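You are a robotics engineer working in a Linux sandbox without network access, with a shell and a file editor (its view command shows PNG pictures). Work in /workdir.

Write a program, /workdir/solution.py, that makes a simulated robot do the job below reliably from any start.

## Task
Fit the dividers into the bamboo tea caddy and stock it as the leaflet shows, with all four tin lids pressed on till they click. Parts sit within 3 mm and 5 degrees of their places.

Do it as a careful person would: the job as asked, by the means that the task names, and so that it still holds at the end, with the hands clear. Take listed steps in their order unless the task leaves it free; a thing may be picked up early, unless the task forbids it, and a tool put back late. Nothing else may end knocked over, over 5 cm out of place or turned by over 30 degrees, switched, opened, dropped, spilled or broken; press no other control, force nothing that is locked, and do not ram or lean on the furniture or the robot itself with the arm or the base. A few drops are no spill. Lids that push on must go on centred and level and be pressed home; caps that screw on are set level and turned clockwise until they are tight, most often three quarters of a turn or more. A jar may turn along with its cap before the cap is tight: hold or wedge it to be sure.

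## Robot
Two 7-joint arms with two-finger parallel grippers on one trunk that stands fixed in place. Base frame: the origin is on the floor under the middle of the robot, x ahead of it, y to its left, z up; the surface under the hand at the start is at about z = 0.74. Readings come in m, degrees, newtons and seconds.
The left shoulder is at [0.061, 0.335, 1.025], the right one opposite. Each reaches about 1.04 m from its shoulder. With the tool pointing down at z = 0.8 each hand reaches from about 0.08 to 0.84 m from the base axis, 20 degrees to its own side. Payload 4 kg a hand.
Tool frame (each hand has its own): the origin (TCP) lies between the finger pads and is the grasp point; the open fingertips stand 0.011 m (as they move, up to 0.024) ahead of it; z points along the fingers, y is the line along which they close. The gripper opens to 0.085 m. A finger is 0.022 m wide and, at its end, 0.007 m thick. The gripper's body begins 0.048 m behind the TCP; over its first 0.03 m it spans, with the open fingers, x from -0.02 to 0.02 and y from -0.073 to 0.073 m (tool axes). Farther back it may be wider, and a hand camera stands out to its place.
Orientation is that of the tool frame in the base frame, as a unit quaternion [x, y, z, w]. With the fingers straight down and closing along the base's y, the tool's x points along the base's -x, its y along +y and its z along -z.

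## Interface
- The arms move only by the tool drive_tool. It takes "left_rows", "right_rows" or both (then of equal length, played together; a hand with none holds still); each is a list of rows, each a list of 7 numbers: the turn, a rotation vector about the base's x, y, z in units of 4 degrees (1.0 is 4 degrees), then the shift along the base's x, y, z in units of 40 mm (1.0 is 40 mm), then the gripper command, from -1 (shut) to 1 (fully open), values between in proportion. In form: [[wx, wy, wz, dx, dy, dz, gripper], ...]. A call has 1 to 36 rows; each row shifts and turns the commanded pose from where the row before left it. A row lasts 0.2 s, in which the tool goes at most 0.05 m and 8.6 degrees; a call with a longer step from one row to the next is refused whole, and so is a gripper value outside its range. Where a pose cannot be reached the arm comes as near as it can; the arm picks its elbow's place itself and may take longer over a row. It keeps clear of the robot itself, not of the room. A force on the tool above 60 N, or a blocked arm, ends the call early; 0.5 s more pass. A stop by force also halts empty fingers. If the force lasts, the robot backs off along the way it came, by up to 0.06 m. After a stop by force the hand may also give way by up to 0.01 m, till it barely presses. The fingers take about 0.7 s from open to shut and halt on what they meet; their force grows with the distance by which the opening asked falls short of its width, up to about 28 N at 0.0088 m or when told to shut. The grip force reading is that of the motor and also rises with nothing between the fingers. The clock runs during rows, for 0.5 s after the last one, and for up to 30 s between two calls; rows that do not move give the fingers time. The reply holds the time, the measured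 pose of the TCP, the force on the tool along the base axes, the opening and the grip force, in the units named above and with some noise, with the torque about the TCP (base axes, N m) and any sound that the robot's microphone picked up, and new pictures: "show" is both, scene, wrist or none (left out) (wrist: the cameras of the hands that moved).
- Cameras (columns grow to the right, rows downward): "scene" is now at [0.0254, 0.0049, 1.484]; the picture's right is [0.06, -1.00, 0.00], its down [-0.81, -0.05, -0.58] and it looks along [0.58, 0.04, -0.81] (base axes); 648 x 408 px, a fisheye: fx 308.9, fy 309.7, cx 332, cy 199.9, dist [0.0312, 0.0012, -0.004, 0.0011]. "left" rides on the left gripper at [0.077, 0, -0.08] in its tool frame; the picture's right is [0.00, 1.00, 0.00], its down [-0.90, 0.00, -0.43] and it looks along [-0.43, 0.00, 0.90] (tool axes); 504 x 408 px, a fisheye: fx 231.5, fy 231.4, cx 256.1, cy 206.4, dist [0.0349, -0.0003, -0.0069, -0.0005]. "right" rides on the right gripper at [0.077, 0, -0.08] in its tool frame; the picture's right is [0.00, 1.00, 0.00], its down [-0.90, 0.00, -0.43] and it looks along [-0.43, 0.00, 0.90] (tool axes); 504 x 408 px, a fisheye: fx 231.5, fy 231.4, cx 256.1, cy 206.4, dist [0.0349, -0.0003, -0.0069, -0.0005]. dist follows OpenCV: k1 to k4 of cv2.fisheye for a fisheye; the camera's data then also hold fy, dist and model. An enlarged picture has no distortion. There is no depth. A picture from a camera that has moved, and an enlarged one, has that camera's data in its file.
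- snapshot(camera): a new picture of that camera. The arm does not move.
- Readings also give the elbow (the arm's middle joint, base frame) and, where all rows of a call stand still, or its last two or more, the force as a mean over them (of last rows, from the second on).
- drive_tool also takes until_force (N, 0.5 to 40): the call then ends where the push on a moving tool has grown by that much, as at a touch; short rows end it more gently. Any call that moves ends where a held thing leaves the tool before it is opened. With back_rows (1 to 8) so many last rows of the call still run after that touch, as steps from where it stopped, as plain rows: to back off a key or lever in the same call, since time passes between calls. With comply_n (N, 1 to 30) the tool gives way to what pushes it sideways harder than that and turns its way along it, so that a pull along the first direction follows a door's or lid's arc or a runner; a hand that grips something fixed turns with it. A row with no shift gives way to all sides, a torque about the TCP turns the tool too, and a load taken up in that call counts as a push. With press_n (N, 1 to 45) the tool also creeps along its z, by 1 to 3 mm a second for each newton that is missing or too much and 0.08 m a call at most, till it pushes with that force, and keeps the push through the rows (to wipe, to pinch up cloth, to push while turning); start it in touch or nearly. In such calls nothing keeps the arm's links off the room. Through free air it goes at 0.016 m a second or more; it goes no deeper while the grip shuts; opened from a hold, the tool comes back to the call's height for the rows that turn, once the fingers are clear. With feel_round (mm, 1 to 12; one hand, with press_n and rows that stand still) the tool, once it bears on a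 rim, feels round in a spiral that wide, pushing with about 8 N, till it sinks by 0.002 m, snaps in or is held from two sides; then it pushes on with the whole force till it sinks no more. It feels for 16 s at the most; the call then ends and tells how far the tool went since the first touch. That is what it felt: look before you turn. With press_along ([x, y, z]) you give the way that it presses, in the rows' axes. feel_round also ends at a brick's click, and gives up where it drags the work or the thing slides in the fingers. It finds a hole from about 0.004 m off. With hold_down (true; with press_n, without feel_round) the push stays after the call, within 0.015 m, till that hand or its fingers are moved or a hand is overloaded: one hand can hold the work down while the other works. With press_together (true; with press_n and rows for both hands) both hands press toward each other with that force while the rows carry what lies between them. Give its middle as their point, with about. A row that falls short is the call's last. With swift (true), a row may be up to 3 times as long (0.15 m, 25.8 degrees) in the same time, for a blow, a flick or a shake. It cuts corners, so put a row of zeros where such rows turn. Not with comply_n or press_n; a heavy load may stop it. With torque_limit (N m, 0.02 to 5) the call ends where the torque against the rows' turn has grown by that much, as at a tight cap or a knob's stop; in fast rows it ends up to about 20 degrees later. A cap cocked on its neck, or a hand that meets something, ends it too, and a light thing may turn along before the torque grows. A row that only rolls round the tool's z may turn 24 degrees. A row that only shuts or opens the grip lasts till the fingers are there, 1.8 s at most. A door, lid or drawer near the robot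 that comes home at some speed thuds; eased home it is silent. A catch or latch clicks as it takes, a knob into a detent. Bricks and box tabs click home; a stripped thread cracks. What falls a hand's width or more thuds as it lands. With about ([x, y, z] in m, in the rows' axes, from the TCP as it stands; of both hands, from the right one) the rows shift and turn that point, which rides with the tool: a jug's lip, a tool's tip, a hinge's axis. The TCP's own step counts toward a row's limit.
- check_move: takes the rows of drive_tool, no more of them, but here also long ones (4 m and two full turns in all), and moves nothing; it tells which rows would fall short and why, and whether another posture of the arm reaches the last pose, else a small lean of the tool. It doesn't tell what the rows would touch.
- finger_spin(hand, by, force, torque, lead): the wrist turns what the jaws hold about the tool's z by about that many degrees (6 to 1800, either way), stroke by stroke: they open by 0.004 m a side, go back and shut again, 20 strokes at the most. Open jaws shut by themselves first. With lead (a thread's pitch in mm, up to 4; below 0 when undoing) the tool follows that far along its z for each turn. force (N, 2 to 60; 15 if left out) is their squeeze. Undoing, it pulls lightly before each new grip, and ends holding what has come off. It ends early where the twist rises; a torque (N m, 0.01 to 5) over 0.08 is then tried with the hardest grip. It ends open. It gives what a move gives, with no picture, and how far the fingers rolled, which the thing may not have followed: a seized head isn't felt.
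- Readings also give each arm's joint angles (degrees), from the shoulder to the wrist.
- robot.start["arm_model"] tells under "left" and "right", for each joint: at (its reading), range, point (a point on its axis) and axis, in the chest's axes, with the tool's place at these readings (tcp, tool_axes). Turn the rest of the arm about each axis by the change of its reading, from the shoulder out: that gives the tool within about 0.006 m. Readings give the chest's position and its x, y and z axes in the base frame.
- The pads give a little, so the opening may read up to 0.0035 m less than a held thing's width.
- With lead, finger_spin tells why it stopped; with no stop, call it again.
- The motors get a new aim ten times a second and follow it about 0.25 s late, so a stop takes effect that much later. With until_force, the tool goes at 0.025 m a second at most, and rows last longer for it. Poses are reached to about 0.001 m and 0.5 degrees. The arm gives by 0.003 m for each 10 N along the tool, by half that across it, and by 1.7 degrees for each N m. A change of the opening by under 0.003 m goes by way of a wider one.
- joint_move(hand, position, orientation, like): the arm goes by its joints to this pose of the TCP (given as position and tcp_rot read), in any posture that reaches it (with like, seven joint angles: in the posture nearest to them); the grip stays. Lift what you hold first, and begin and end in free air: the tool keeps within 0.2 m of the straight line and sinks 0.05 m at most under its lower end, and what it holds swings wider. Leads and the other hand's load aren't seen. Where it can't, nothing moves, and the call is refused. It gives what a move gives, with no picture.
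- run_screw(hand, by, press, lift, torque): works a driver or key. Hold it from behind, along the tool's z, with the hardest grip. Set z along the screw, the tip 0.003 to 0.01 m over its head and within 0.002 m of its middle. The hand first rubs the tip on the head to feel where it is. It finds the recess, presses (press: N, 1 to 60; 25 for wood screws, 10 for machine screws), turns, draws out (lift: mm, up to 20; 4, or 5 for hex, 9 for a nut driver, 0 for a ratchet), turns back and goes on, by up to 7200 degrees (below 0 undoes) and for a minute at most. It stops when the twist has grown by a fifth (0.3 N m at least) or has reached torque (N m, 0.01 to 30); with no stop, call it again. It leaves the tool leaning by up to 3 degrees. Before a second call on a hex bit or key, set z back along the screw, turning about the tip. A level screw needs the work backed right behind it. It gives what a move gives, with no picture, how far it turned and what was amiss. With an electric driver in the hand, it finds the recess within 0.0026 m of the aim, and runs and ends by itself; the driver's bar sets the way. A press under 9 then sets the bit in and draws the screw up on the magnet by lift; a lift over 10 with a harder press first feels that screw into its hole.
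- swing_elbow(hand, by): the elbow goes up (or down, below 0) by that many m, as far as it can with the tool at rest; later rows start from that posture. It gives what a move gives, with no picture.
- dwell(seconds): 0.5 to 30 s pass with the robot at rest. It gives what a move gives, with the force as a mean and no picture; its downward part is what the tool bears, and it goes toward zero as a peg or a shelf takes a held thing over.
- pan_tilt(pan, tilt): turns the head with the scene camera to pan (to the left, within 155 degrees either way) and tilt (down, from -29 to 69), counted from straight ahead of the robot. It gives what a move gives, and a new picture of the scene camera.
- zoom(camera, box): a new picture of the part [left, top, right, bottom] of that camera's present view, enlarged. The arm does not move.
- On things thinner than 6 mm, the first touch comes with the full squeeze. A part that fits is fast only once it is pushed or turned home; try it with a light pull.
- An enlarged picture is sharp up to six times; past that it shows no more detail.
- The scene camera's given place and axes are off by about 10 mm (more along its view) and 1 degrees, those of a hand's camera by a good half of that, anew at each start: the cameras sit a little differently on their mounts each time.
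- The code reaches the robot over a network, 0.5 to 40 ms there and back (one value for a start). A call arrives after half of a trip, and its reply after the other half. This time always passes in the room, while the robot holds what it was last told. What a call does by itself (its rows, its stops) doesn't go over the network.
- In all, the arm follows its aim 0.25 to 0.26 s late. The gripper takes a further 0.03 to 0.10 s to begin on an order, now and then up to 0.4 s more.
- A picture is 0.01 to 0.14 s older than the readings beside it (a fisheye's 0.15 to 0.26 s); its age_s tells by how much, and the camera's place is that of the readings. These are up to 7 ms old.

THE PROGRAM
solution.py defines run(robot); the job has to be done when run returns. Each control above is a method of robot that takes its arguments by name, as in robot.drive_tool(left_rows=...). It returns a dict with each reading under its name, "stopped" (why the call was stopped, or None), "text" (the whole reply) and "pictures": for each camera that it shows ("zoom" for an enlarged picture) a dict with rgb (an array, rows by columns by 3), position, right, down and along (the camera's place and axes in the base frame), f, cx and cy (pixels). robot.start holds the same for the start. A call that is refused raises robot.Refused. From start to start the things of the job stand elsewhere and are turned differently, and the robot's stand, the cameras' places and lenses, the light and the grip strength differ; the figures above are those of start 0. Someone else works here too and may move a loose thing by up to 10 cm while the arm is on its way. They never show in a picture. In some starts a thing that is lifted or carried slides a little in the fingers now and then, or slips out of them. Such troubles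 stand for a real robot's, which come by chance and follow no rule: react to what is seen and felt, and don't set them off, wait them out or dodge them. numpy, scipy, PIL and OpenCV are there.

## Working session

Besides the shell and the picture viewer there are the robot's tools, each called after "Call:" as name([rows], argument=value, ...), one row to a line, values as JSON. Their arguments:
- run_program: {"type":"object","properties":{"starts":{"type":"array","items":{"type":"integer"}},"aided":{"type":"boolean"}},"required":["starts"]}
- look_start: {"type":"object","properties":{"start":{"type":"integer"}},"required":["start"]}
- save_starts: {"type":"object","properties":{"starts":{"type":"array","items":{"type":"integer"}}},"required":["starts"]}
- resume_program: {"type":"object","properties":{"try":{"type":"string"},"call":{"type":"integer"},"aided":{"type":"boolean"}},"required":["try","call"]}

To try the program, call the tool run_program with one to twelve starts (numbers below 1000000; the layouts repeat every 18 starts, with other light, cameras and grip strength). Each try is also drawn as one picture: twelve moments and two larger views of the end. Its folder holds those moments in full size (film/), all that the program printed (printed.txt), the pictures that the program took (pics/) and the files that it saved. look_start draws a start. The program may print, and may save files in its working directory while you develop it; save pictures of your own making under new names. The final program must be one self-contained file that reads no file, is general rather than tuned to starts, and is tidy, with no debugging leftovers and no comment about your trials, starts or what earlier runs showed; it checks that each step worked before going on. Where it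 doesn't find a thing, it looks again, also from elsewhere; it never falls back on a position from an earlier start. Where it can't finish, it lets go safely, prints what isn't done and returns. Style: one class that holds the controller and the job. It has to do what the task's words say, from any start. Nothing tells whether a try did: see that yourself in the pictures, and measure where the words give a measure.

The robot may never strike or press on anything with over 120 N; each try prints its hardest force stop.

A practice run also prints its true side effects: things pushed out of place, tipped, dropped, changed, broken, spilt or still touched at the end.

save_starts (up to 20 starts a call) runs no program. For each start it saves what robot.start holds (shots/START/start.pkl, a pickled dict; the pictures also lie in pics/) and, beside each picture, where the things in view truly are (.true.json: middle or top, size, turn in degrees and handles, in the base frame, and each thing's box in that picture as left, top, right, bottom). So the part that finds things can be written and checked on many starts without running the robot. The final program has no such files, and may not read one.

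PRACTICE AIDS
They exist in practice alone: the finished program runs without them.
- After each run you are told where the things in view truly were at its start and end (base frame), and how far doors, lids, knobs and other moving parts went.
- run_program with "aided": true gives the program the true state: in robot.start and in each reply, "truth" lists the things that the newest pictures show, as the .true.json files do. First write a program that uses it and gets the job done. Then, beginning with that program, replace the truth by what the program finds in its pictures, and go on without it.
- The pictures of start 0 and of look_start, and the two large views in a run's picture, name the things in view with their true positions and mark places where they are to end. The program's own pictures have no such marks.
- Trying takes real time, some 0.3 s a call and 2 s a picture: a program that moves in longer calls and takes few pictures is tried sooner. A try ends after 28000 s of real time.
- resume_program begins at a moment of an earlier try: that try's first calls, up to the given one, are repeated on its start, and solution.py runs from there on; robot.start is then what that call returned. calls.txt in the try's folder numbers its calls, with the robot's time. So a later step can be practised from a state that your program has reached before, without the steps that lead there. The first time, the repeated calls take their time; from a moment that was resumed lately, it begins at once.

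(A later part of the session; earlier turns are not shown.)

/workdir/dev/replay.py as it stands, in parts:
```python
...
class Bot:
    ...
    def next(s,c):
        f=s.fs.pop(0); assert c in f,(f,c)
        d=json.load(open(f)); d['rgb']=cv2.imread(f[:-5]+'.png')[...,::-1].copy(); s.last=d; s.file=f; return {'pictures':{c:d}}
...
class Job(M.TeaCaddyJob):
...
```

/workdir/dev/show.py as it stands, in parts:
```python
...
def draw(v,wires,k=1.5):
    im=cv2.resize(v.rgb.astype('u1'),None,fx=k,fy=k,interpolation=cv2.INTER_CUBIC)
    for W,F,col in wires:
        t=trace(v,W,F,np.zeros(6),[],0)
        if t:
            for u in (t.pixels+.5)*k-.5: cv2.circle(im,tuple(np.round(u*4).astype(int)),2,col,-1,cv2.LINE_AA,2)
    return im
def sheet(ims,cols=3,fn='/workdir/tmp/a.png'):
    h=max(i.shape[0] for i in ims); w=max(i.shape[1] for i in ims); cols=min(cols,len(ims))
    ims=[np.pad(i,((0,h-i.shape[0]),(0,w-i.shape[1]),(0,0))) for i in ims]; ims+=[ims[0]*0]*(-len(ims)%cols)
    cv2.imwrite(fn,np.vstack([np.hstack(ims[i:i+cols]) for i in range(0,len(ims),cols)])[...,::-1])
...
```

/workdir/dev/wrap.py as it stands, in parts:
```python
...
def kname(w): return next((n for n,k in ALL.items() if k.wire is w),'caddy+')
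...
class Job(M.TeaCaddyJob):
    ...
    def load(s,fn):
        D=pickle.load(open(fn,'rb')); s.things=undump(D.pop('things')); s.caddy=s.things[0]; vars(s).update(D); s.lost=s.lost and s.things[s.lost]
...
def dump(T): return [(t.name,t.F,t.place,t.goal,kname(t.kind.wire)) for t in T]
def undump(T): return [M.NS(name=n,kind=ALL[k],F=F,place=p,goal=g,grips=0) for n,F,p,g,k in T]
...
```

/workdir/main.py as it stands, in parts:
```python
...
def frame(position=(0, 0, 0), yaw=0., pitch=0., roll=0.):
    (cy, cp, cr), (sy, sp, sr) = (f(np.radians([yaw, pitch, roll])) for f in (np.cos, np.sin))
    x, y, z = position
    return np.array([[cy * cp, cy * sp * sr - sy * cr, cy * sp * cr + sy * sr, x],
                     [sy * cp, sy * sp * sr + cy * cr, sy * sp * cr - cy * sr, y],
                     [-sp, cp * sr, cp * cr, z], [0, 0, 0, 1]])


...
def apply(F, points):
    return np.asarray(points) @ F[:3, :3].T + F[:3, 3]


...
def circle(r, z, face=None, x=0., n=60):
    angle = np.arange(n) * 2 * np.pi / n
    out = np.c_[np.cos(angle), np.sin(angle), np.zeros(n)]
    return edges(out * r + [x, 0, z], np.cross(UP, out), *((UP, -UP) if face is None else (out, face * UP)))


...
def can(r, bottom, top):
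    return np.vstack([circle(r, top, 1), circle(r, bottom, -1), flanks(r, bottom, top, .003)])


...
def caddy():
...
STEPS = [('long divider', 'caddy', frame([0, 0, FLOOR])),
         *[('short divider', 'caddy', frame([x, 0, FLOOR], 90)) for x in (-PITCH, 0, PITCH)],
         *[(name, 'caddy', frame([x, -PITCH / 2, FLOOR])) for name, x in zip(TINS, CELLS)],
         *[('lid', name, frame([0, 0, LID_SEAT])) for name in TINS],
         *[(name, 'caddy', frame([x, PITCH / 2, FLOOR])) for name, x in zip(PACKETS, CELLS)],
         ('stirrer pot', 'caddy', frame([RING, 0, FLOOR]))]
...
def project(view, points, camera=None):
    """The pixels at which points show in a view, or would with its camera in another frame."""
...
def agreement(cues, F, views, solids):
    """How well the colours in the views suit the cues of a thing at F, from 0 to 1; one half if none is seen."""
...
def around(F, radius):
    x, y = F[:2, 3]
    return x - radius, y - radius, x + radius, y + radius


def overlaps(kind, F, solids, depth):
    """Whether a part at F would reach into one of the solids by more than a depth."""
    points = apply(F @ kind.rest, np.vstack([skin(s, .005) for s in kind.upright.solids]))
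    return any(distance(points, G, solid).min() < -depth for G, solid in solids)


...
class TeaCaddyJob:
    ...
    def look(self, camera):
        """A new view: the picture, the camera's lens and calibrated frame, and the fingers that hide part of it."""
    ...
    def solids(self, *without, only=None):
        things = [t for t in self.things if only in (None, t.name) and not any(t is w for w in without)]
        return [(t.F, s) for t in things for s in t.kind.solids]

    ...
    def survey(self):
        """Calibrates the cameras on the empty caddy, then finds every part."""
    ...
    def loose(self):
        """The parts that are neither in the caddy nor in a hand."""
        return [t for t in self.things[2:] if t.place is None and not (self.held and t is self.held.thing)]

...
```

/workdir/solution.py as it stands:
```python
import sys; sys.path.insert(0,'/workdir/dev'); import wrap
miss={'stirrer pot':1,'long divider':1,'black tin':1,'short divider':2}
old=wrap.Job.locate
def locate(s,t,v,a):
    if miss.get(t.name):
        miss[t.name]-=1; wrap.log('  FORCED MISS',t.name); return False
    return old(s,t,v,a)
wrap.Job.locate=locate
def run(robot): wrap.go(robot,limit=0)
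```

```bash
cd /workdir; awk 'length>120{print FILENAME": "FNR}' main.py; python -m pyflakes main.py 2>/dev/null; python -c "import ast;ast.parse(open('main.py').read())"; cp main.py solution.py; cp main.py tmp/main_047.py; sed -n '/def calibrate/,/def locate_fallen/p' main.py
```

```text
    def calibrate(self, camera, views, wide=(), fixed=None):
        """Finds how a camera sits on its mount from its pictures of the caddy's rim. Returns the caddy's frame.

        The wide views, with the caddy far off their middle, tell the camera's roll from the caddy's turn.
        """
        kind = self.caddy.kind
        yaws = yaw_of(self.caddy.F) + np.arange(-8, 9, 2)
        found = [search(kind, [v], around(self.caddy.F, .24), self.table, cell=.004, yaws=yaws)[0] for v in views]
        fits = [fit(kind.wire, f.F, [v], [4, 4, 8, .7, .7, 1.5]) for f, v in zip(found, views)]
        base = max(fits, key=lambda f: f.quality).F if fixed is None else fixed
        base, free = frame([*base[:2, 3], self.table], yaw_of(base)), float(fixed is None)
        x = np.zeros(10)        # the caddy's shift and turn, then the camera's step on its mount

        def caddy_at(x):
            return base @ nudge(free * np.r_[x[:3], 0, 0, x[3]])

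        def errors(x):
            misses, good = [], .7 * max(f.quality for f in fits)
            for t in (t for f in fits if f.quality > good for t in f.tracks):
                miss = project(t.view, apply(caddy_at(x), t.local), t.view.given @ nudge(x[4:])) - t.found
                misses.append((miss * t.normal).sum(1) * np.sqrt(t.weight))
            return np.concatenate([*misses, x / [100, 100, 3, 30, 30, 30, 30, 3, 3, 3]])

        for scale, reach in ((2, 5), (1, 1.5), (.3, 1.5), (.3, 1.5)):
            x = least_squares(errors, x, loss='cauchy', f_scale=scale).x
            residue = np.median(abs(errors(x)))
            self.mount[camera] = nudge(x[4:])
            for v in (*views, *wide):
                v.F = v.given @ self.mount[camera]
            fits = [fit(kind.wire, caddy_at(x), [v], [reach, reach, 1.5, .2, .2, reach / 5]) for v in (*views, *wide)]
        F = caddy_at(x)
        if residue > .3 or min(f.quality for f in fits[:len(views)]) < .3 or abs(F[2, 3] - TABLE) > .015:
            raise RuntimeError(f'the {camera} camera does not see the caddy in one place')
        return max((F, F @ HALF_TURN), key=lambda G: fit(kind.ring, G, views, [.5, .5, 1, 0, 0, 0]).quality)

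    def scan(self, name, area, least, **options):
        """Looks for a large thing with the scene camera, turning the head until it shows."""
        for pan, tilt in ((0, 48), (25, 55), (-25, 55), (0, 38)):
            self.robot.pan_tilt(pan=pan, tilt=tilt)
            self.robot.dwell(seconds=.5)
            found, = search(KINDS[name], [self.look('scene')], area, self.table, **options)
            if found.score > least:
                return new_thing(name, found.F)
        raise RuntimeError(f'the {name} is not to be seen')

    def find_leaflet(self):
        return self.scan('leaflet', (.4, -.7, 1.3, .7), .5, cell=.006, yaws=np.arange(-30, 31, 2))

    def survey(self):
        """Calibrates the cameras on the empty caddy, then finds every part."""
        for hand in SHOULDER:
            self.park(hand)
        area, views = self.TABLE_AREA, []
        self.caddy = self.scan('caddy', area, .62, cell=.004)
        self.things = [self.caddy, self.find_leaflet()]
        for hand in SHOULDER:
            wide = self.overview(hand)
            self.gains[hand] = gains_for(wide)
            wide, close = [develop(v, self.gains[hand]) for v in wide], self.views_round(self.caddy.F, hand)
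            self.caddy.F = self.calibrate(hand, close, wide)
            self.table = self.caddy.F[2, 3]
            views += wide + close
            self.park(hand)
        self.calibrate('scene', [self.look('scene')], fixed=self.caddy.F)
        self.things[1] = board = self.find_leaflet()
        board.F = fit(board.kind.wire, board.F, views, [12, 12, 0, 0, 0, 2]).F
        for name in sorted((step[0] for step in STEPS), key=list(KINDS).index):
            thing = new_thing(name)
            if not (self.locate(thing, views, area) or self.locate(thing, self.whole_table(20), area)):
                try:
                    self.seek(thing)
                except LookupError as trouble:
                    raise RuntimeError(trouble) from None
            self.things.append(thing)
        return True

    def locate(self, thing, views, area):
        """Looks for a thing standing in an area and, if it is there, takes its place from the views."""
        kind, others, best = thing.kind, self.solids(thing), 0.
        cell, least = (.003, .72) if kind.family == 'divider' else (.002, .58)
        for place in search(kind, views, area, self.table + .002, others, cell, count=5):
            if place.score > least:
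                result = fit(kind.wire, place.F, views, [2, 2, 2, 0, 0, 2 * bool(kind.turn)], others)
                if result.quality > .25 and place.score * result.quality > best:
                    thing.F, best = result.F, place.score * result.quality
        return best > 0

    def locate_fallen(self, thing, views, area, least):
```

Call:
run_program(starts=[406,407,408,409,410,411])

```text
start 406: the program ran to its end; ended at 1590 s after 694 calls; force stops 0; side effects: none; picture: runs/047_start406/film.png
truly, at the start (base frame, m): bamboo tea caddy middle [0.641, 0.152, 0.762], turned -82.0 degrees; long divider middle [0.609, 0.58, 0.766], turned 0.0 degrees; short divider middle [0.609, 0.542, 0.766], turned -90.0 degrees; short divider middle [0.609, 0.504, 0.766], turned -90.0 degrees; short divider middle [0.609, 0.466, 0.766], turned -90.0 degrees; black coffee tin middle [0.595, -0.253, 0.775], turned -90.0 degrees; blue sugar tin middle [0.526, -0.081, 0.775], turned -83.0 degrees; orange cocoa tin middle [0.909, -0.165, 0.771], turned 165.0 degrees; pink whitener tin middle [0.595, -0.36, 0.771], turned 65.0 degrees; red tea packet middle [0.746, -0.152, 0.801], turned -165.0 degrees; green tea packet middle [0.651, -0.153, 0.801], turned 60.0 degrees; yellow tea packet middle [0.869, 0.494, 0.797], turned -24.0 degrees; purple tea packet middle [0.702, -0.245, 0.801], turned -14.0 degrees; stirrer pot middle [0.684, 0.69, 0.789], turned -11.0 degrees; tin lid middle [0.511, -0.237, 0.755], turned -24.0 degrees; tin lid middle [0.706, -0.378, 0.752], turned -179.0 degrees
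truly, at the end (base frame, m): bamboo tea caddy middle [0.643, 0.151, 0.762], turned -82.0 degrees; long divider middle [0.64, 0.18, 0.77], turned -82.0 degrees; short divider middle [0.65, 0.112, 0.77], turned -82.0 degrees; short divider middle [0.64, 0.179, 0.77], turned -82.0 degrees; short divider middle [0.63, 0.248, 0.77], turned -81.0 degrees; black coffee tin middle [0.591, 0.277, 0.779], turned -97.0 degrees; blue sugar tin middle [0.6, 0.209, 0.779], turned 5.0 degrees; orange cocoa tin middle [0.61, 0.14, 0.779], turned -141.0 degrees; pink whitener tin middle [0.621, 0.073, 0.779], turned 134.0 degrees; red tea packet middle [0.658, 0.287, 0.805], turned -171.0 degrees; green tea packet middle [0.668, 0.218, 0.805], turned 8.0 degrees; yellow tea packet middle [0.679, 0.151, 0.805], turned -82.0 degrees; purple tea packet middle [0.688, 0.083, 0.805], turned 9.0 degrees; stirrer pot middle [0.665, 0.008, 0.797], turned -123.0 degrees; tin lid middle [0.621, 0.073, 0.816], turned -1.0 degrees; tin lid middle [0.61, 0.14, 0.816], turned -140.0 degrees
Trying again: the short divider slipped out of the fingers.
Trying again: the blue tin slipped out of the fingers.
Trying again: the lid was not in its place.
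Trying again: the red packet slipped out of the fingers.
Trying again: the purple packet slipped out of the fingers.

start 407: the program ran to its end; ended at 898 s after 344 calls; force stops 0; side effects: none; picture: runs/047_start407/film.png
truly, at the start (base frame, m): bamboo tea caddy middle [0.502, -0.001, 0.762], turned -91.0 degrees; long divider middle [0.446, 0.445, 0.766], turned 0.0 degrees; short divider middle [0.446, 0.407, 0.766], turned -90.0 degrees; short divider middle [0.446, 0.369, 0.766], turned -90.0 degrees; short divider middle [0.446, 0.331, 0.766], turned -90.0 degrees; black coffee tin middle [0.769, -0.361, 0.771], turned 77.0 degrees; blue sugar tin middle [0.343, -0.061, 0.771], turned -46.0 degrees; orange cocoa tin middle [0.437, -0.281, 0.775], turned -113.0 degrees; pink whitener tin middle [0.674, -0.527, 0.771], turned -47.0 degrees; red tea packet middle [0.43, -0.396, 0.801], turned -7.0 degrees; green tea packet middle [0.515, -0.387, 0.801], turned 160.0 degrees; yellow tea packet middle [0.327, 0.363, 0.801], turned -105.0 degrees; purple tea packet middle [0.557, -0.238, 0.801], turned 50.0 degrees; stirrer pot middle [0.625, 0.145, 0.789], turned 83.0 degrees; tin lid middle [0.347, -0.313, 0.755], turned 102.0 degrees; tin lid middle [0.358, -0.237, 0.755], turned -90.0 degrees
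truly, at the end (base frame, m): bamboo tea caddy middle [0.503, -0.001, 0.762], turned -91.0 degrees; long divider middle [0.504, 0.027, 0.77], turned -91.0 degrees; short divider middle [0.505, 0.096, 0.77], turned -91.0 degrees; short divider middle [0.502, -0.042, 0.77], turned -91.0 degrees; short divider middle [0.504, 0.027, 0.77], turned -91.0 degrees; black coffee tin middle [0.472, 0.132, 0.779], turned 32.0 degrees; blue sugar tin middle [0.469, 0.063, 0.779], turned -18.0 degrees; orange cocoa tin middle [0.468, -0.006, 0.779], turned -39.0 degrees; pink whitener tin middle [0.486, -0.54, 0.771], turned -43.0 degrees; red tea packet middle [0.43, -0.396, 0.801], turned -7.0 degrees; green tea packet middle [0.515, -0.387, 0.801], turned 160.0 degrees; yellow tea packet middle [0.327, 0.363, 0.801], turned -105.0 degrees; purple tea packet middle [0.557, -0.238, 0.801], turned 50.0 degrees; stirrer pot middle [0.625, 0.145, 0.789], turned 83.0 degrees; tin lid middle [0.347, -0.313, 0.755], turned 102.0 degrees; tin lid middle [0.358, -0.237, 0.755], turned -90.0 degrees
Trying again: the black tin is no longer under the hand.
Trying again: something has been moved.
Trying again: the pink tin slipped out of the fingers.
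Stopped: the pink tin is nowhere to be seen. Not done: pink tin, lid, lid, lid, lid, red packet, green packet, yellow packet, purple packet, stirrer pot, the last check

start 408: the program ran to its end; ended at 1045 s after 513 calls; force stops 0; side effects: none; picture: runs/047_start408/film.png
truly, at the start (base frame, m): bamboo tea caddy middle [0.637, 0.009, 0.762], turned -87.0 degrees; long divider middle [0.568, 0.431, 0.766], turned 1.0 degrees; short divider middle [0.569, 0.394, 0.766], turned -89.0 degrees; short divider middle [0.57, 0.356, 0.766], turned -89.0 degrees; short divider middle [0.571, 0.318, 0.766], turned -89.0 degrees; black coffee tin middle [0.545, -0.403, 0.775], turned -90.0 degrees; blue sugar tin middle [0.841, -0.324, 0.771], turned 88.0 degrees; orange cocoa tin middle [0.531, -0.263, 0.775], turned 115.0 degrees; pink whitener tin middle [0.463, -0.366, 0.775], turned -48.0 degrees; red tea packet middle [0.66, -0.262, 0.801], turned -119.0 degrees; green tea packet middle [0.695, -0.407, 0.801], turned -5.0 degrees; yellow tea packet middle [0.643, 0.26, 0.801], turned 120.0 degrees; purple tea packet middle [0.828, -0.474, 0.797], turned 16.0 degrees; stirrer pot middle [0.509, 0.031, 0.789], turned 166.0 degrees; tin lid middle [0.494, -0.521, 0.752], turned -76.0 degrees; tin lid middle [0.49, -0.143, 0.752], turned -14.0 degrees
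truly, at the end (base frame, m): bamboo tea caddy middle [0.638, 0.009, 0.762], turned -87.0 degrees; long divider middle [0.637, 0.037, 0.77], turned -87.0 degrees; short divider middle [0.633, 0.106, 0.77], turned -87.0 degrees; short divider middle [0.637, 0.037, 0.77], turned -87.0 degrees; short divider middle [0.64, -0.032, 0.77], turned -87.0 degrees; black coffee tin middle [0.597, 0.138, 0.779], turned -60.0 degrees; blue sugar tin middle [0.6, 0.07, 0.779], turned 151.0 degrees; orange cocoa tin middle [0.604, 0.002, 0.779], turned 179.0 degrees; pink whitener tin middle [0.608, -0.067, 0.779], turned 30.0 degrees; red tea packet middle [0.665, 0.143, 0.805], turned -87.0 degrees; green tea packet middle [0.669, 0.073, 0.805], turned 93.0 degrees; yellow tea packet middle [0.672, 0.005, 0.805], turned 3.0 degrees; purple tea packet middle [0.676, -0.064, 0.805], turned 93.0 degrees; stirrer pot middle [0.645, -0.136, 0.797], turned -161.0 degrees; tin lid middle [0.604, 0.002, 0.816], turned -14.0 degrees; tin lid middle [0.597, 0.138, 0.816], turned 19.0 degrees

start 409: the program ran to its end; ended at 1097 s after 536 calls; force stops 0; side effects: none; picture: runs/047_start409/film.png
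truly, at the start (base frame, m): bamboo tea caddy middle [0.568, 0.004, 0.762], turned -91.0 degrees; long divider middle [0.552, 0.463, 0.766], turned 0.0 degrees; short divider middle [0.552, 0.425, 0.766], turned -90.0 degrees; short divider middle [0.553, 0.387, 0.766], turned -90.0 degrees; short divider middle [0.553, 0.349, 0.766], turned -90.0 degrees; black coffee tin middle [0.523, -0.365, 0.775], turned -139.0 degrees; blue sugar tin middle [0.386, -0.031, 0.771], turned 70.0 degrees; orange cocoa tin middle [0.529, -0.27, 0.775], turned 21.0 degrees; pink whitener tin middle [0.721, -0.517, 0.771], turned 147.0 degrees; red tea packet middle [0.63, -0.32, 0.801], turned -90.0 degrees; green tea packet middle [0.863, -0.274, 0.797], turned 21.0 degrees; yellow tea packet middle [0.671, 0.283, 0.801], turned -90.0 degrees; purple tea packet middle [0.43, -0.315, 0.801], turned 91.0 degrees; stirrer pot middle [0.412, 0.186, 0.789], turned -93.0 degrees; tin lid middle [0.5, -0.531, 0.752], turned 31.0 degrees; tin lid middle [0.408, -0.237, 0.755], turned -90.0 degrees
truly, at the end (base frame, m): bamboo tea caddy middle [0.569, 0.004, 0.762], turned -92.0 degrees; long divider middle [0.57, 0.032, 0.77], turned -92.0 degrees; short divider middle [0.572, 0.101, 0.77], turned -92.0 degrees; short divider middle [0.57, 0.032, 0.77], turned -92.0 degrees; short divider middle [0.568, -0.037, 0.77], turned -92.0 degrees; black coffee tin middle [0.539, 0.136, 0.779], turned -67.0 degrees; blue sugar tin middle [0.536, 0.068, 0.779], turned 98.0 degrees; orange cocoa tin middle [0.535, 0.0, 0.779], turned 94.0 degrees; pink whitener tin middle [0.533, -0.071, 0.779], turned -154.0 degrees; red tea packet middle [0.607, 0.135, 0.805], turned -92.0 degrees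; green tea packet middle [0.605, 0.065, 0.805], turned 89.0 degrees; yellow tea packet middle [0.604, -0.003, 0.805], turned 178.0 degrees; purple tea packet middle [0.601, -0.072, 0.805], turned 178.0 degrees; stirrer pot middle [0.565, -0.141, 0.797], turned -79.0 degrees; tin lid middle [0.535, 0.0, 0.816], turned 89.0 degrees; tin lid middle [0.533, -0.071, 0.816], turned -17.0 degrees

start 410: the program ran to its end; ended at 1067 s after 516 calls; force stops 0; side effects: none; picture: runs/047_start410/film.png
truly, at the start (base frame, m): bamboo tea caddy middle [0.525, 0.119, 0.762], turned -176.0 degrees; long divider middle [0.521, 0.557, 0.766], turned 5.0 degrees; short divider middle [0.524, 0.519, 0.766], turned -85.0 degrees; short divider middle [0.527, 0.481, 0.766], turned -85.0 degrees; short divider middle [0.531, 0.443, 0.766], turned -85.0 degrees; black coffee tin middle [0.72, -0.189, 0.771], turned -35.0 degrees; blue sugar tin middle [0.666, -0.422, 0.771], turned -3.0 degrees; orange cocoa tin middle [0.522, -0.04, 0.771], turned 56.0 degrees; pink whitener tin middle [0.456, -0.412, 0.771], turned -165.0 degrees; red tea packet middle [0.581, -0.177, 0.801], turned -176.0 degrees; green tea packet middle [0.498, -0.195, 0.801], turned -100.0 degrees; yellow tea packet middle [0.498, 0.259, 0.797], turned 1.0 degrees; purple tea packet middle [0.67, -0.057, 0.797], turned -84.0 degrees; stirrer pot middle [0.525, 0.397, 0.793], turned 120.0 degrees; tin lid middle [0.436, -0.304, 0.755], turned 179.0 degrees; tin lid middle [0.403, -0.022, 0.752], turned 73.0 degrees
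truly, at the end (base frame, m): bamboo tea caddy middle [0.526, 0.118, 0.762], turned -176.0 degrees; long divider middle [0.555, 0.12, 0.77], turned 4.0 degrees; short divider middle [0.624, 0.124, 0.77], turned -176.0 degrees; short divider middle [0.555, 0.12, 0.77], turned -176.0 degrees; short divider middle [0.486, 0.115, 0.77], turned -176.0 degrees; black coffee tin middle [0.656, 0.161, 0.779], turned -30.0 degrees; blue sugar tin middle [0.586, 0.157, 0.779], turned 31.0 degrees; orange cocoa tin middle [0.519, 0.152, 0.779], turned 104.0 degrees; pink whitener tin middle [0.45, 0.148, 0.779], turned -131.0 degrees; red tea packet middle [0.661, 0.092, 0.805], turned -176.0 degrees; green tea packet middle [0.592, 0.088, 0.805], turned -86.0 degrees; yellow tea packet middle [0.523, 0.085, 0.805], turned 4.0 degrees; purple tea packet middle [0.454, 0.079, 0.805], turned -86.0 degrees; stirrer pot middle [0.381, 0.109, 0.797], turned 93.0 degrees; tin lid middle [0.519, 0.152, 0.816], turned -132.0 degrees; tin lid middle [0.656, 0.161, 0.816], turned 107.0 degrees

start 411: the program ran to its end; ended at 1069 s after 525 calls; force stops 0; side effects: none; picture: runs/047_start411/film.png
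truly, at the start (base frame, m): bamboo tea caddy middle [0.66, 0.06, 0.762], turned -90.0 degrees; long divider middle [0.639, 0.519, 0.766], turned -3.0 degrees; short divider middle [0.637, 0.481, 0.766], turned -93.0 degrees; short divider middle [0.635, 0.443, 0.766], turned -93.0 degrees; short divider middle [0.633, 0.405, 0.766], turned -93.0 degrees; black coffee tin middle [0.741, -0.356, 0.775], turned 26.0 degrees; blue sugar tin middle [0.82, -0.209, 0.771], turned 140.0 degrees; orange cocoa tin middle [0.545, -0.465, 0.771], turned 94.0 degrees; pink whitener tin middle [0.638, -0.488, 0.771], turned -100.0 degrees; red tea packet middle [0.704, -0.262, 0.801], turned -173.0 degrees; green tea packet middle [0.515, -0.342, 0.801], turned 163.0 degrees; yellow tea packet middle [0.673, 0.338, 0.801], turned -87.0 degrees; purple tea packet middle [0.783, 0.082, 0.797], turned 88.0 degrees; stirrer pot middle [0.591, 0.323, 0.793], turned 144.0 degrees; tin lid middle [0.5, -0.195, 0.756], turned 173.0 degrees; tin lid middle [0.487, -0.051, 0.752], turned 132.0 degrees
truly, at the end (base frame, m): bamboo tea caddy middle [0.662, 0.06, 0.762], turned -90.0 degrees; long divider middle [0.662, 0.088, 0.77], turned -90.0 degrees; short divider middle [0.662, 0.157, 0.77], turned -90.0 degrees; short divider middle [0.662, 0.088, 0.77], turned -90.0 degrees; short divider middle [0.662, 0.019, 0.77], turned -90.0 degrees; black coffee tin middle [0.627, 0.192, 0.779], turned 41.0 degrees; blue sugar tin middle [0.628, 0.123, 0.779], turned -176.0 degrees; orange cocoa tin middle [0.628, 0.053, 0.779], turned -162.0 degrees; pink whitener tin middle [0.627, -0.015, 0.779], turned -10.0 degrees; red tea packet middle [0.697, 0.191, 0.805], turned -90.0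 degrees; green tea packet middle [0.697, 0.122, 0.805], turned 90.0 degrees; yellow tea packet middle [0.697, 0.054, 0.805], turned 180.0 degrees; purple tea packet middle [0.696, -0.014, 0.805], turned 0.0 degrees; stirrer pot middle [0.662, -0.086, 0.797], turned 54.0 degrees; tin lid middle [0.627, -0.015, 0.816], turned -171.0 degrees; tin lid middle [0.628, 0.123, 0.816], turned 162.0 degrees
```

```bash
cd /workdir; ls runs/047_start407/pics/*.png | tail -50 | xargs -n1 basename | tr '\n' ' '; tail -90 runs/047_start407/calls.txt | tr '\n' ';'
```

```text
236_right.png 237_left.png 239_right.png 240_left.png 252_right.png 255_right.png 257_right.png 265_right.png 266_left.png 268_right.png 269_left.png 277_right.png 280_right.png 282_right.png 290_right.png 292_right.png 294_right.png 296_right.png 298_right.png 304_right.png 306_right.png 308_right.png 310_right.png 312_right.png 318_left.png 321_left.png 323_left.png 325_left.png 331_right.png 334_right.png 336_right.png 338_right.png 341_right.png 343_right.png 345_right.png 347_right.png 349_right.png 353_left.png 355_left.png 357_left.png 363_left.png 366_right.png 369_right.png 371_right.png 375_right.png 379_right.png 381_right.png 383_right.png 385_right.png 387_right.png 255 557.8 s snapshot;256 560.8 s drive_tool;257 560.8 s snapshot;258 563.7 s drive_tool;259 563.7 s snapshot;260 567.1 s drive_tool;261 567.1 s snapshot;262 594.0 s drive_tool;263 595.9 s joint_move;264 596.8 s drive_tool;265 600.8 s drive_tool;266 600.8 s snapshot;267 604.1 s drive_tool;268 604.1 s snapshot;269 607.1 s drive_tool;270 607.1 s snapshot;271 610.1 s drive_tool;272 610.1 s snapshot;273 613.4 s drive_tool;274 613.4 s snapshot;275 639.0 s drive_tool;276 641.1 s joint_move;277 642.0 s drive_tool;278 644.6 s drive_tool;279 644.6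 s snapshot;280 647.1 s drive_tool;281 651.7 s drive_tool;282 651.7 s snapshot;283 655.2 s drive_tool;284 655.3 s snapshot;285 659.2 s drive_tool;286 659.2 s snapshot;287 664.3 s drive_tool;288 670.6 s joint_move;289 671.5 s drive_tool;290 674.1 s drive_tool;291 674.1 s snapshot;292 676.7 s drive_tool;293 681.2 s drive_tool;294 681.2 s snapshot;295 684.8 s drive_tool;296 684.8 s snapshot;297 688.7 s drive_tool;298 688.7 s snapshot;299 723.3 s drive_tool;300 723.3 s snapshot;301 726.6 s drive_tool;302 726.6 s snapshot;303 729.6 s drive_tool;304 729.6 s snapshot;305 732.6 s drive_tool;306 732.6 s snapshot;307 736.0 s drive_tool;308 736.0 s snapshot;309 762.5 s drive_tool;310 766.9 s drive_tool;311 766.9 s snapshot;312 770.9 s drive_tool;313 770.9 s snapshot;314 774.4 s drive_tool;315 774.4 s snapshot;316 778.4 s drive_tool;317 783.1 s drive_tool;318 785.1 s joint_move;319 786.0 s drive_tool;320 790.8 s drive_tool;321 790.8 s snapshot;322 795.5 s drive_tool;323 799.9 s drive_tool;324 799.9 s snapshot;325 803.8 s drive_tool;326 803.8 s snapshot;327 807.4 s drive_tool;328 807.4 s snapshot;329 811.3 s drive_tool;330 816.1 s drive_tool;331 820.8 s drive_tool;332 820.8 s snapshot;333 855.5 s drive_tool;334 859.5 s drive_tool;335 859.5 s snapshot;336 862.9 s drive_tool;337 862.9 s snapshot;338 865.9 s drive_tool;339 865.9 s snapshot;340 868.8 s drive_tool;341 868.8 s snapshot;342 872.2 s drive_tool;343 872.2 s snapshot;344 897.6 s drive_tool;
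```

View /workdir/runs/047_start407/film.png

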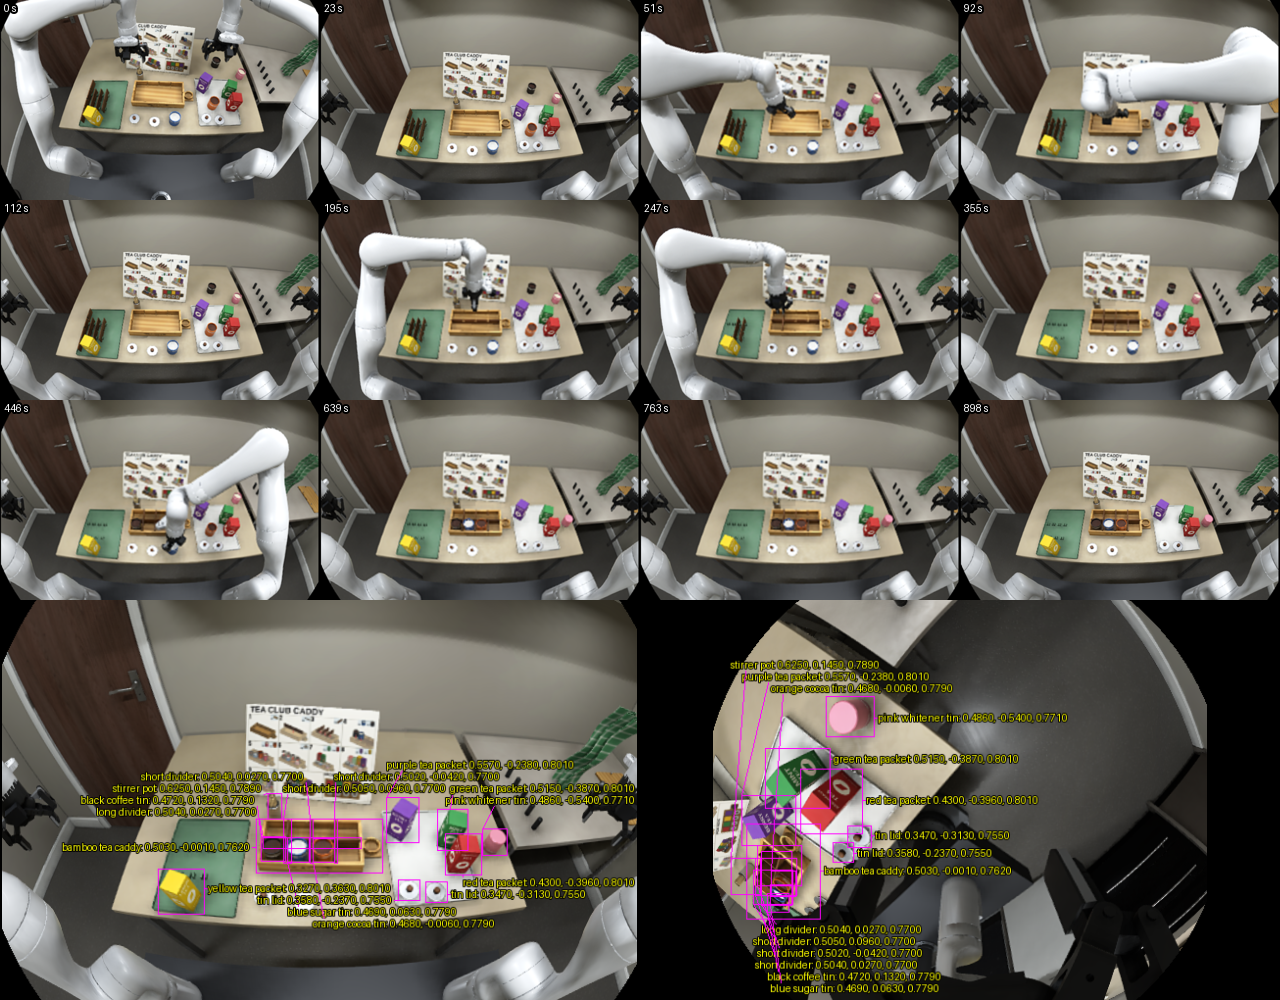

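```bash
cd /workdir/dev; cat > t407.py <<'EOF'
from replay import *
import pickle
W.QUIET[0]=1
j=Job(Bot('047_start407'))
try: D=pickle.load(open('/workdir/tmp/s407.pkl','rb')); j.things=W.undump(D.pop('things')); j.caddy=j.things[0]; vars(j).update(D)
except FileNotFoundError:
    j.survey(); pickle.dump(dict(things=W.dump(j.things),mount=j.mount,table=j.table,gains=j.gains),open('/workdir/tmp/s407.pkl','wb'))
done=[]
for name,base,place in STEPS[:7]:
    t=next(t for t in j.loose() if t.name==name); t.place=place; t.F=j.caddy.F@place
def views(*ns):
    out=[]
    for n in ns:
        f,=glob.glob(f'/workdir/runs/047_start407/pics/{n:03d}_*.json'); j.robot.fs=[f]; out.append(j.look(f.split('_')[-1][:-5]))
    return out
pink=next(t for t in j.things if t.name=='pink tin')
if __name__=='__main__':
    import show
    show.sheet([show.draw(v,[],.8) for v in views(290,292,294,296,298,304,306,308,310,312,341,343)],4)
EOF
timeout 500 python t407.py | tail -3
```

```text
      search short divider 0.91 [446.0 409.0 741.7 | 0.0 0.0 0.0] [0.69, 0.68, 0.67, 0.66]
      fit short divider q=0.69 n=1042 d=[0.2 -0.4 2.0 | -0.2 0.0 0.0]
  => short divider True [446.2 408.6 743.7 | -0.2 0.0 0.0]
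```

View /workdir/tmp/a.png

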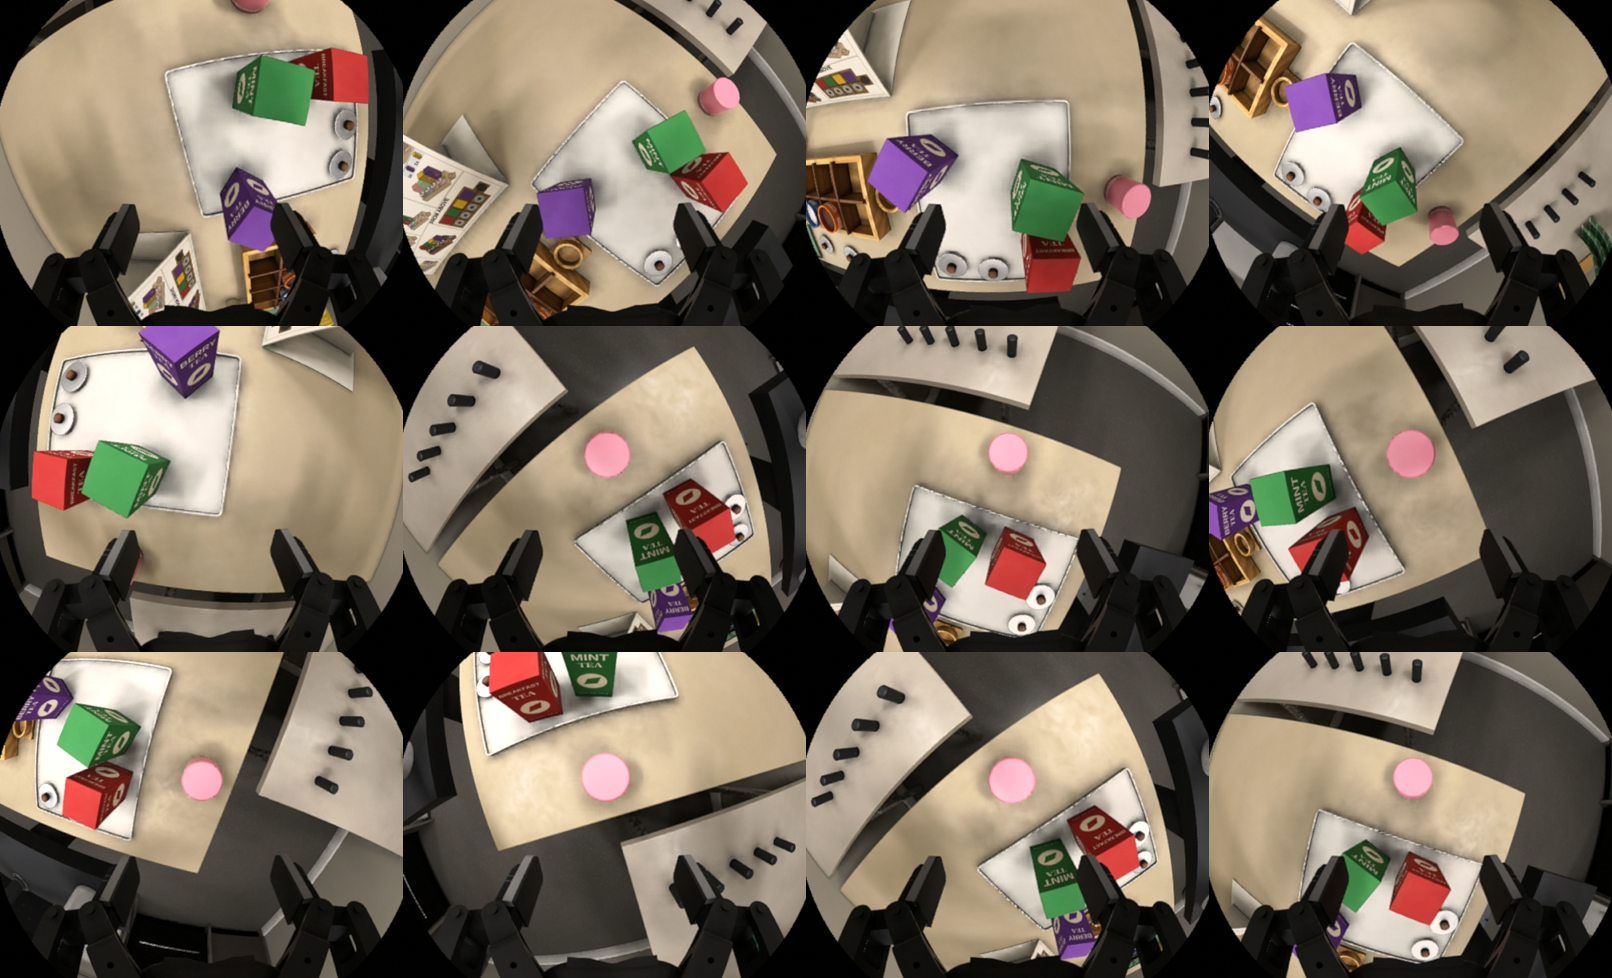

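```bash
cd /workdir/dev; cat > t407b.py <<'EOF'
from t407 import *
others=j.solids(pink)
for ns in ((290,292,294,296,298),(304,306,308,310,312),(341,343,345,347,349),(379,381,383,385,387)):
    V=views(*ns); print(ns)
    for kind in (pink.kind,*pink.kind.fallen):
        F0=frame([.486,-.54,j.table])
        p=W._search(kind,V,around(F0,.1),j.table+.002,others,.003,count=1)[0]
        r=W._fit(kind.wire,p.F,V,kind.leeway,others,.005)
        for sh in (1,.5): r=W._fit(kind.wire,r.F,V,kind.leeway*sh,others,.005)
        print('  ',W.kname(kind.wire),round(float(p.score),2),W.fs(p.F),W.fs(r.F),'q',round(r.quality,2),'share',[round(t.share,2) for t in r.tracks],'agree',round(agreement(kind.cues,r.F,V,others),2),'overlap',overlaps(kind,r.F,others,.0055))
EOF
timeout 500 python t407b.py | sed 's/np.float64//g'
```

```text
(290, 292, 294, 296, 298)
   pink tin 0.29 [443.0 -517.0 741.7 | 0.0 0.0 0.0] [435.6 -513.3 745.4 | -0.0 4.0 0.8] q 0.13 share [(0.42), (1.0), (0.39), (0.9), (0.62)] agree 0.41 overlap False
   pink tin/0 0.94 [488.0 -538.0 741.7 | 0.0 0.0 0.0] [485.7 -541.7 737.2 | -0.0 0.3 -0.8] q 0.63 share [(0.25), (1.0), (1.0), (1.0), (0.32)] agree 1.0 overlap False
   pink tin/1 0.6 [497.0 -523.0 741.7 | 56.6 0.0 0.0] [502.3 -521.5 762.2 | 53.8 -18.0 -0.4] q 0.36 share [(0.29), (1.0), (1.0), (1.0), (0.34)] agree 0.96 overlap False
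(304, 306, 308, 310, 312)
   pink tin 0.24 [470.0 -493.0 741.7 | 0.0 0.0 0.0] [463.6 -480.0 740.5 | 0.3 6.3 7.6] q 0.14 share [(1.0), (1.0), (1.0), (1.0), (1.0)] agree 0.43 overlap False
   pink tin/0 0.93 [488.0 -538.0 741.7 | 0.0 0.0 0.0] [486.5 -540.9 731.8 | -0.0 0.1 -1.5] q 0.49 share [(1.0), (1.0), (1.0), (1.0), (1.0)] agree 1.0 overlap False
   pink tin/1 0.74 [488.0 -541.0 741.7 | 8.7 0.0 0.0] [491.0 -538.3 752.8 | 13.6 3.8 -0.2] q 0.19 share [(1.0), (1.0), (1.0), (1.0), (1.0)] agree 0.95 overlap False
(341, 343, 345, 347, 349)
   pink tin 0.24 [470.0 -493.0 741.7 | 0.0 0.0 0.0] [469.3 -481.3 729.3 | -0.1 3.4 4.6] q 0.14 share [(1.0), (1.0), (1.0), (1.0), (1.0)] agree 0.43 overlap False
   pink tin/0 0.91 [488.0 -538.0 741.7 | 0.0 0.0 0.0] [486.9 -539.9 731.8 | -0.0 -0.2 -0.5] q 0.49 share [(1.0), (1.0), (1.0), (1.0), (1.0)] agree 0.96 overlap False
   pink tin/1 0.72 [488.0 -541.0 741.7 | 8.7 0.0 0.0] [493.9 -539.1 749.6 | 8.3 -0.5 0.0] q 0.18 share [(1.0), (1.0), (1.0), (1.0), (1.0)] agree 0.93 overlap False
(379, 381, 383, 385, 387)
   pink tin 0.25 [473.0 -493.0 741.7 | 0.0 0.0 0.0] [471.9 -482.1 727.2 | 0.1 0.7 4.0] q 0.15 share [(1.0), (1.0), (1.0), (1.0), (1.0)] agree 0.44 overlap False
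   pink tin/0 0.94 [488.0 -538.0 741.7 | 0.0 0.0 0.0] [487.1 -541.1 732.2 | 0.0 -0.5 -1.8] q 0.53 share [(1.0), (1.0), (1.0), (1.0), (1.0)] agree 1.0 overlap False
   pink tin/1 0.75 [488.0 -541.0 741.7 | 8.7 0.0 0.0] [486.6 -539.8 754.7 | 8.6 -6.7 -0.0] q 0.18 share [(1.0), (1.0), (1.0), (1.0), (1.0)] agree 0.96 overlap False
```

```bash
cd /workdir/dev; cat > t407c.py <<'EOF'
from t407 import *
import show
others=j.solids(pink)
V=views(292,294,296,304,306,308,310,312,341,343,345,347,349)
F0=frame([.4862,-.5408,j.table])
print(j.table)
for r in (.0265,.027,.0275,.028,.0285):
    for W_,nm in ((circle(r,.062,1),'top'),(can(r,0,.062),'can')):
        R=W._fit(W_,F0,V,[2,2,4,0,0,0],others,.005); R2=W._fit(W_,F0,V[3:8],[2,2,8,0,0,0],others,.005); print(r,nm,W.fs(R.F),round(R.quality,2),'  close only',W.fs(R2.F),round(R2.quality,2))
ims=[]
for v in V[:8]:
    u=project(v,apply(F0,[0,0,.04])); im=show.draw(v,[(can(.0285,0,.062),F0,(0,255,255))],4); x,y=(u*4).astype(int)
    ims.append(np.pad(im,((200,200),(200,200),(0,0)))[y:y+400,x:x+400])
show.sheet(ims,4)
EOF
timeout 500 python t407c.py | sed 's/np.float64//g'
```

```text
0.73966117162479
0.0265 top [486.7 -539.5 741.1 | 0.0 0.0 0.0] 0.63   close only [486.7 -539.4 741.4 | 0.0 0.0 0.0] 0.61
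0.0265 can [486.7 -539.3 740.9 | 0.0 0.0 0.0] 0.5   close only [486.6 -539.2 741.7 | 0.0 0.0 0.0] 0.53
0.027 top [486.7 -539.5 739.9 | 0.0 0.0 0.0] 0.68   close only [486.7 -539.4 739.0 | 0.0 0.0 0.0] 0.69
0.027 can [486.7 -539.3 739.6 | 0.0 0.0 0.0] 0.6   close only [486.7 -539.2 739.3 | 0.0 0.0 0.0] 0.64
0.0275 top [486.7 -539.4 738.0 | 0.0 0.0 0.0] 0.64   close only [486.7 -539.3 736.7 | 0.0 0.0 0.0] 0.72
0.0275 can [486.7 -539.3 738.7 | 0.0 0.0 0.0] 0.62   close only [486.8 -539.2 736.9 | 0.0 0.0 0.0] 0.66
0.028 top [486.7 -539.4 735.2 | 0.0 0.0 0.0] 0.61   close only [486.6 -539.3 734.3 | 0.0 0.0 0.0] 0.69
0.028 can [486.7 -539.4 736.1 | 0.0 0.0 0.0] 0.53   close only [486.7 -539.3 734.3 | 0.0 0.0 0.0] 0.59
0.0285 top [486.5 -539.4 732.8 | 0.0 0.0 0.0] 0.55   close only [486.6 -539.3 731.7 | 0.0 0.0 0.0] 0.61
0.0285 can [486.6 -539.5 733.2 | 0.0 0.0 0.0] 0.42   close only [486.6 -539.4 731.8 | 0.0 0.0 0.0] 0.47
```

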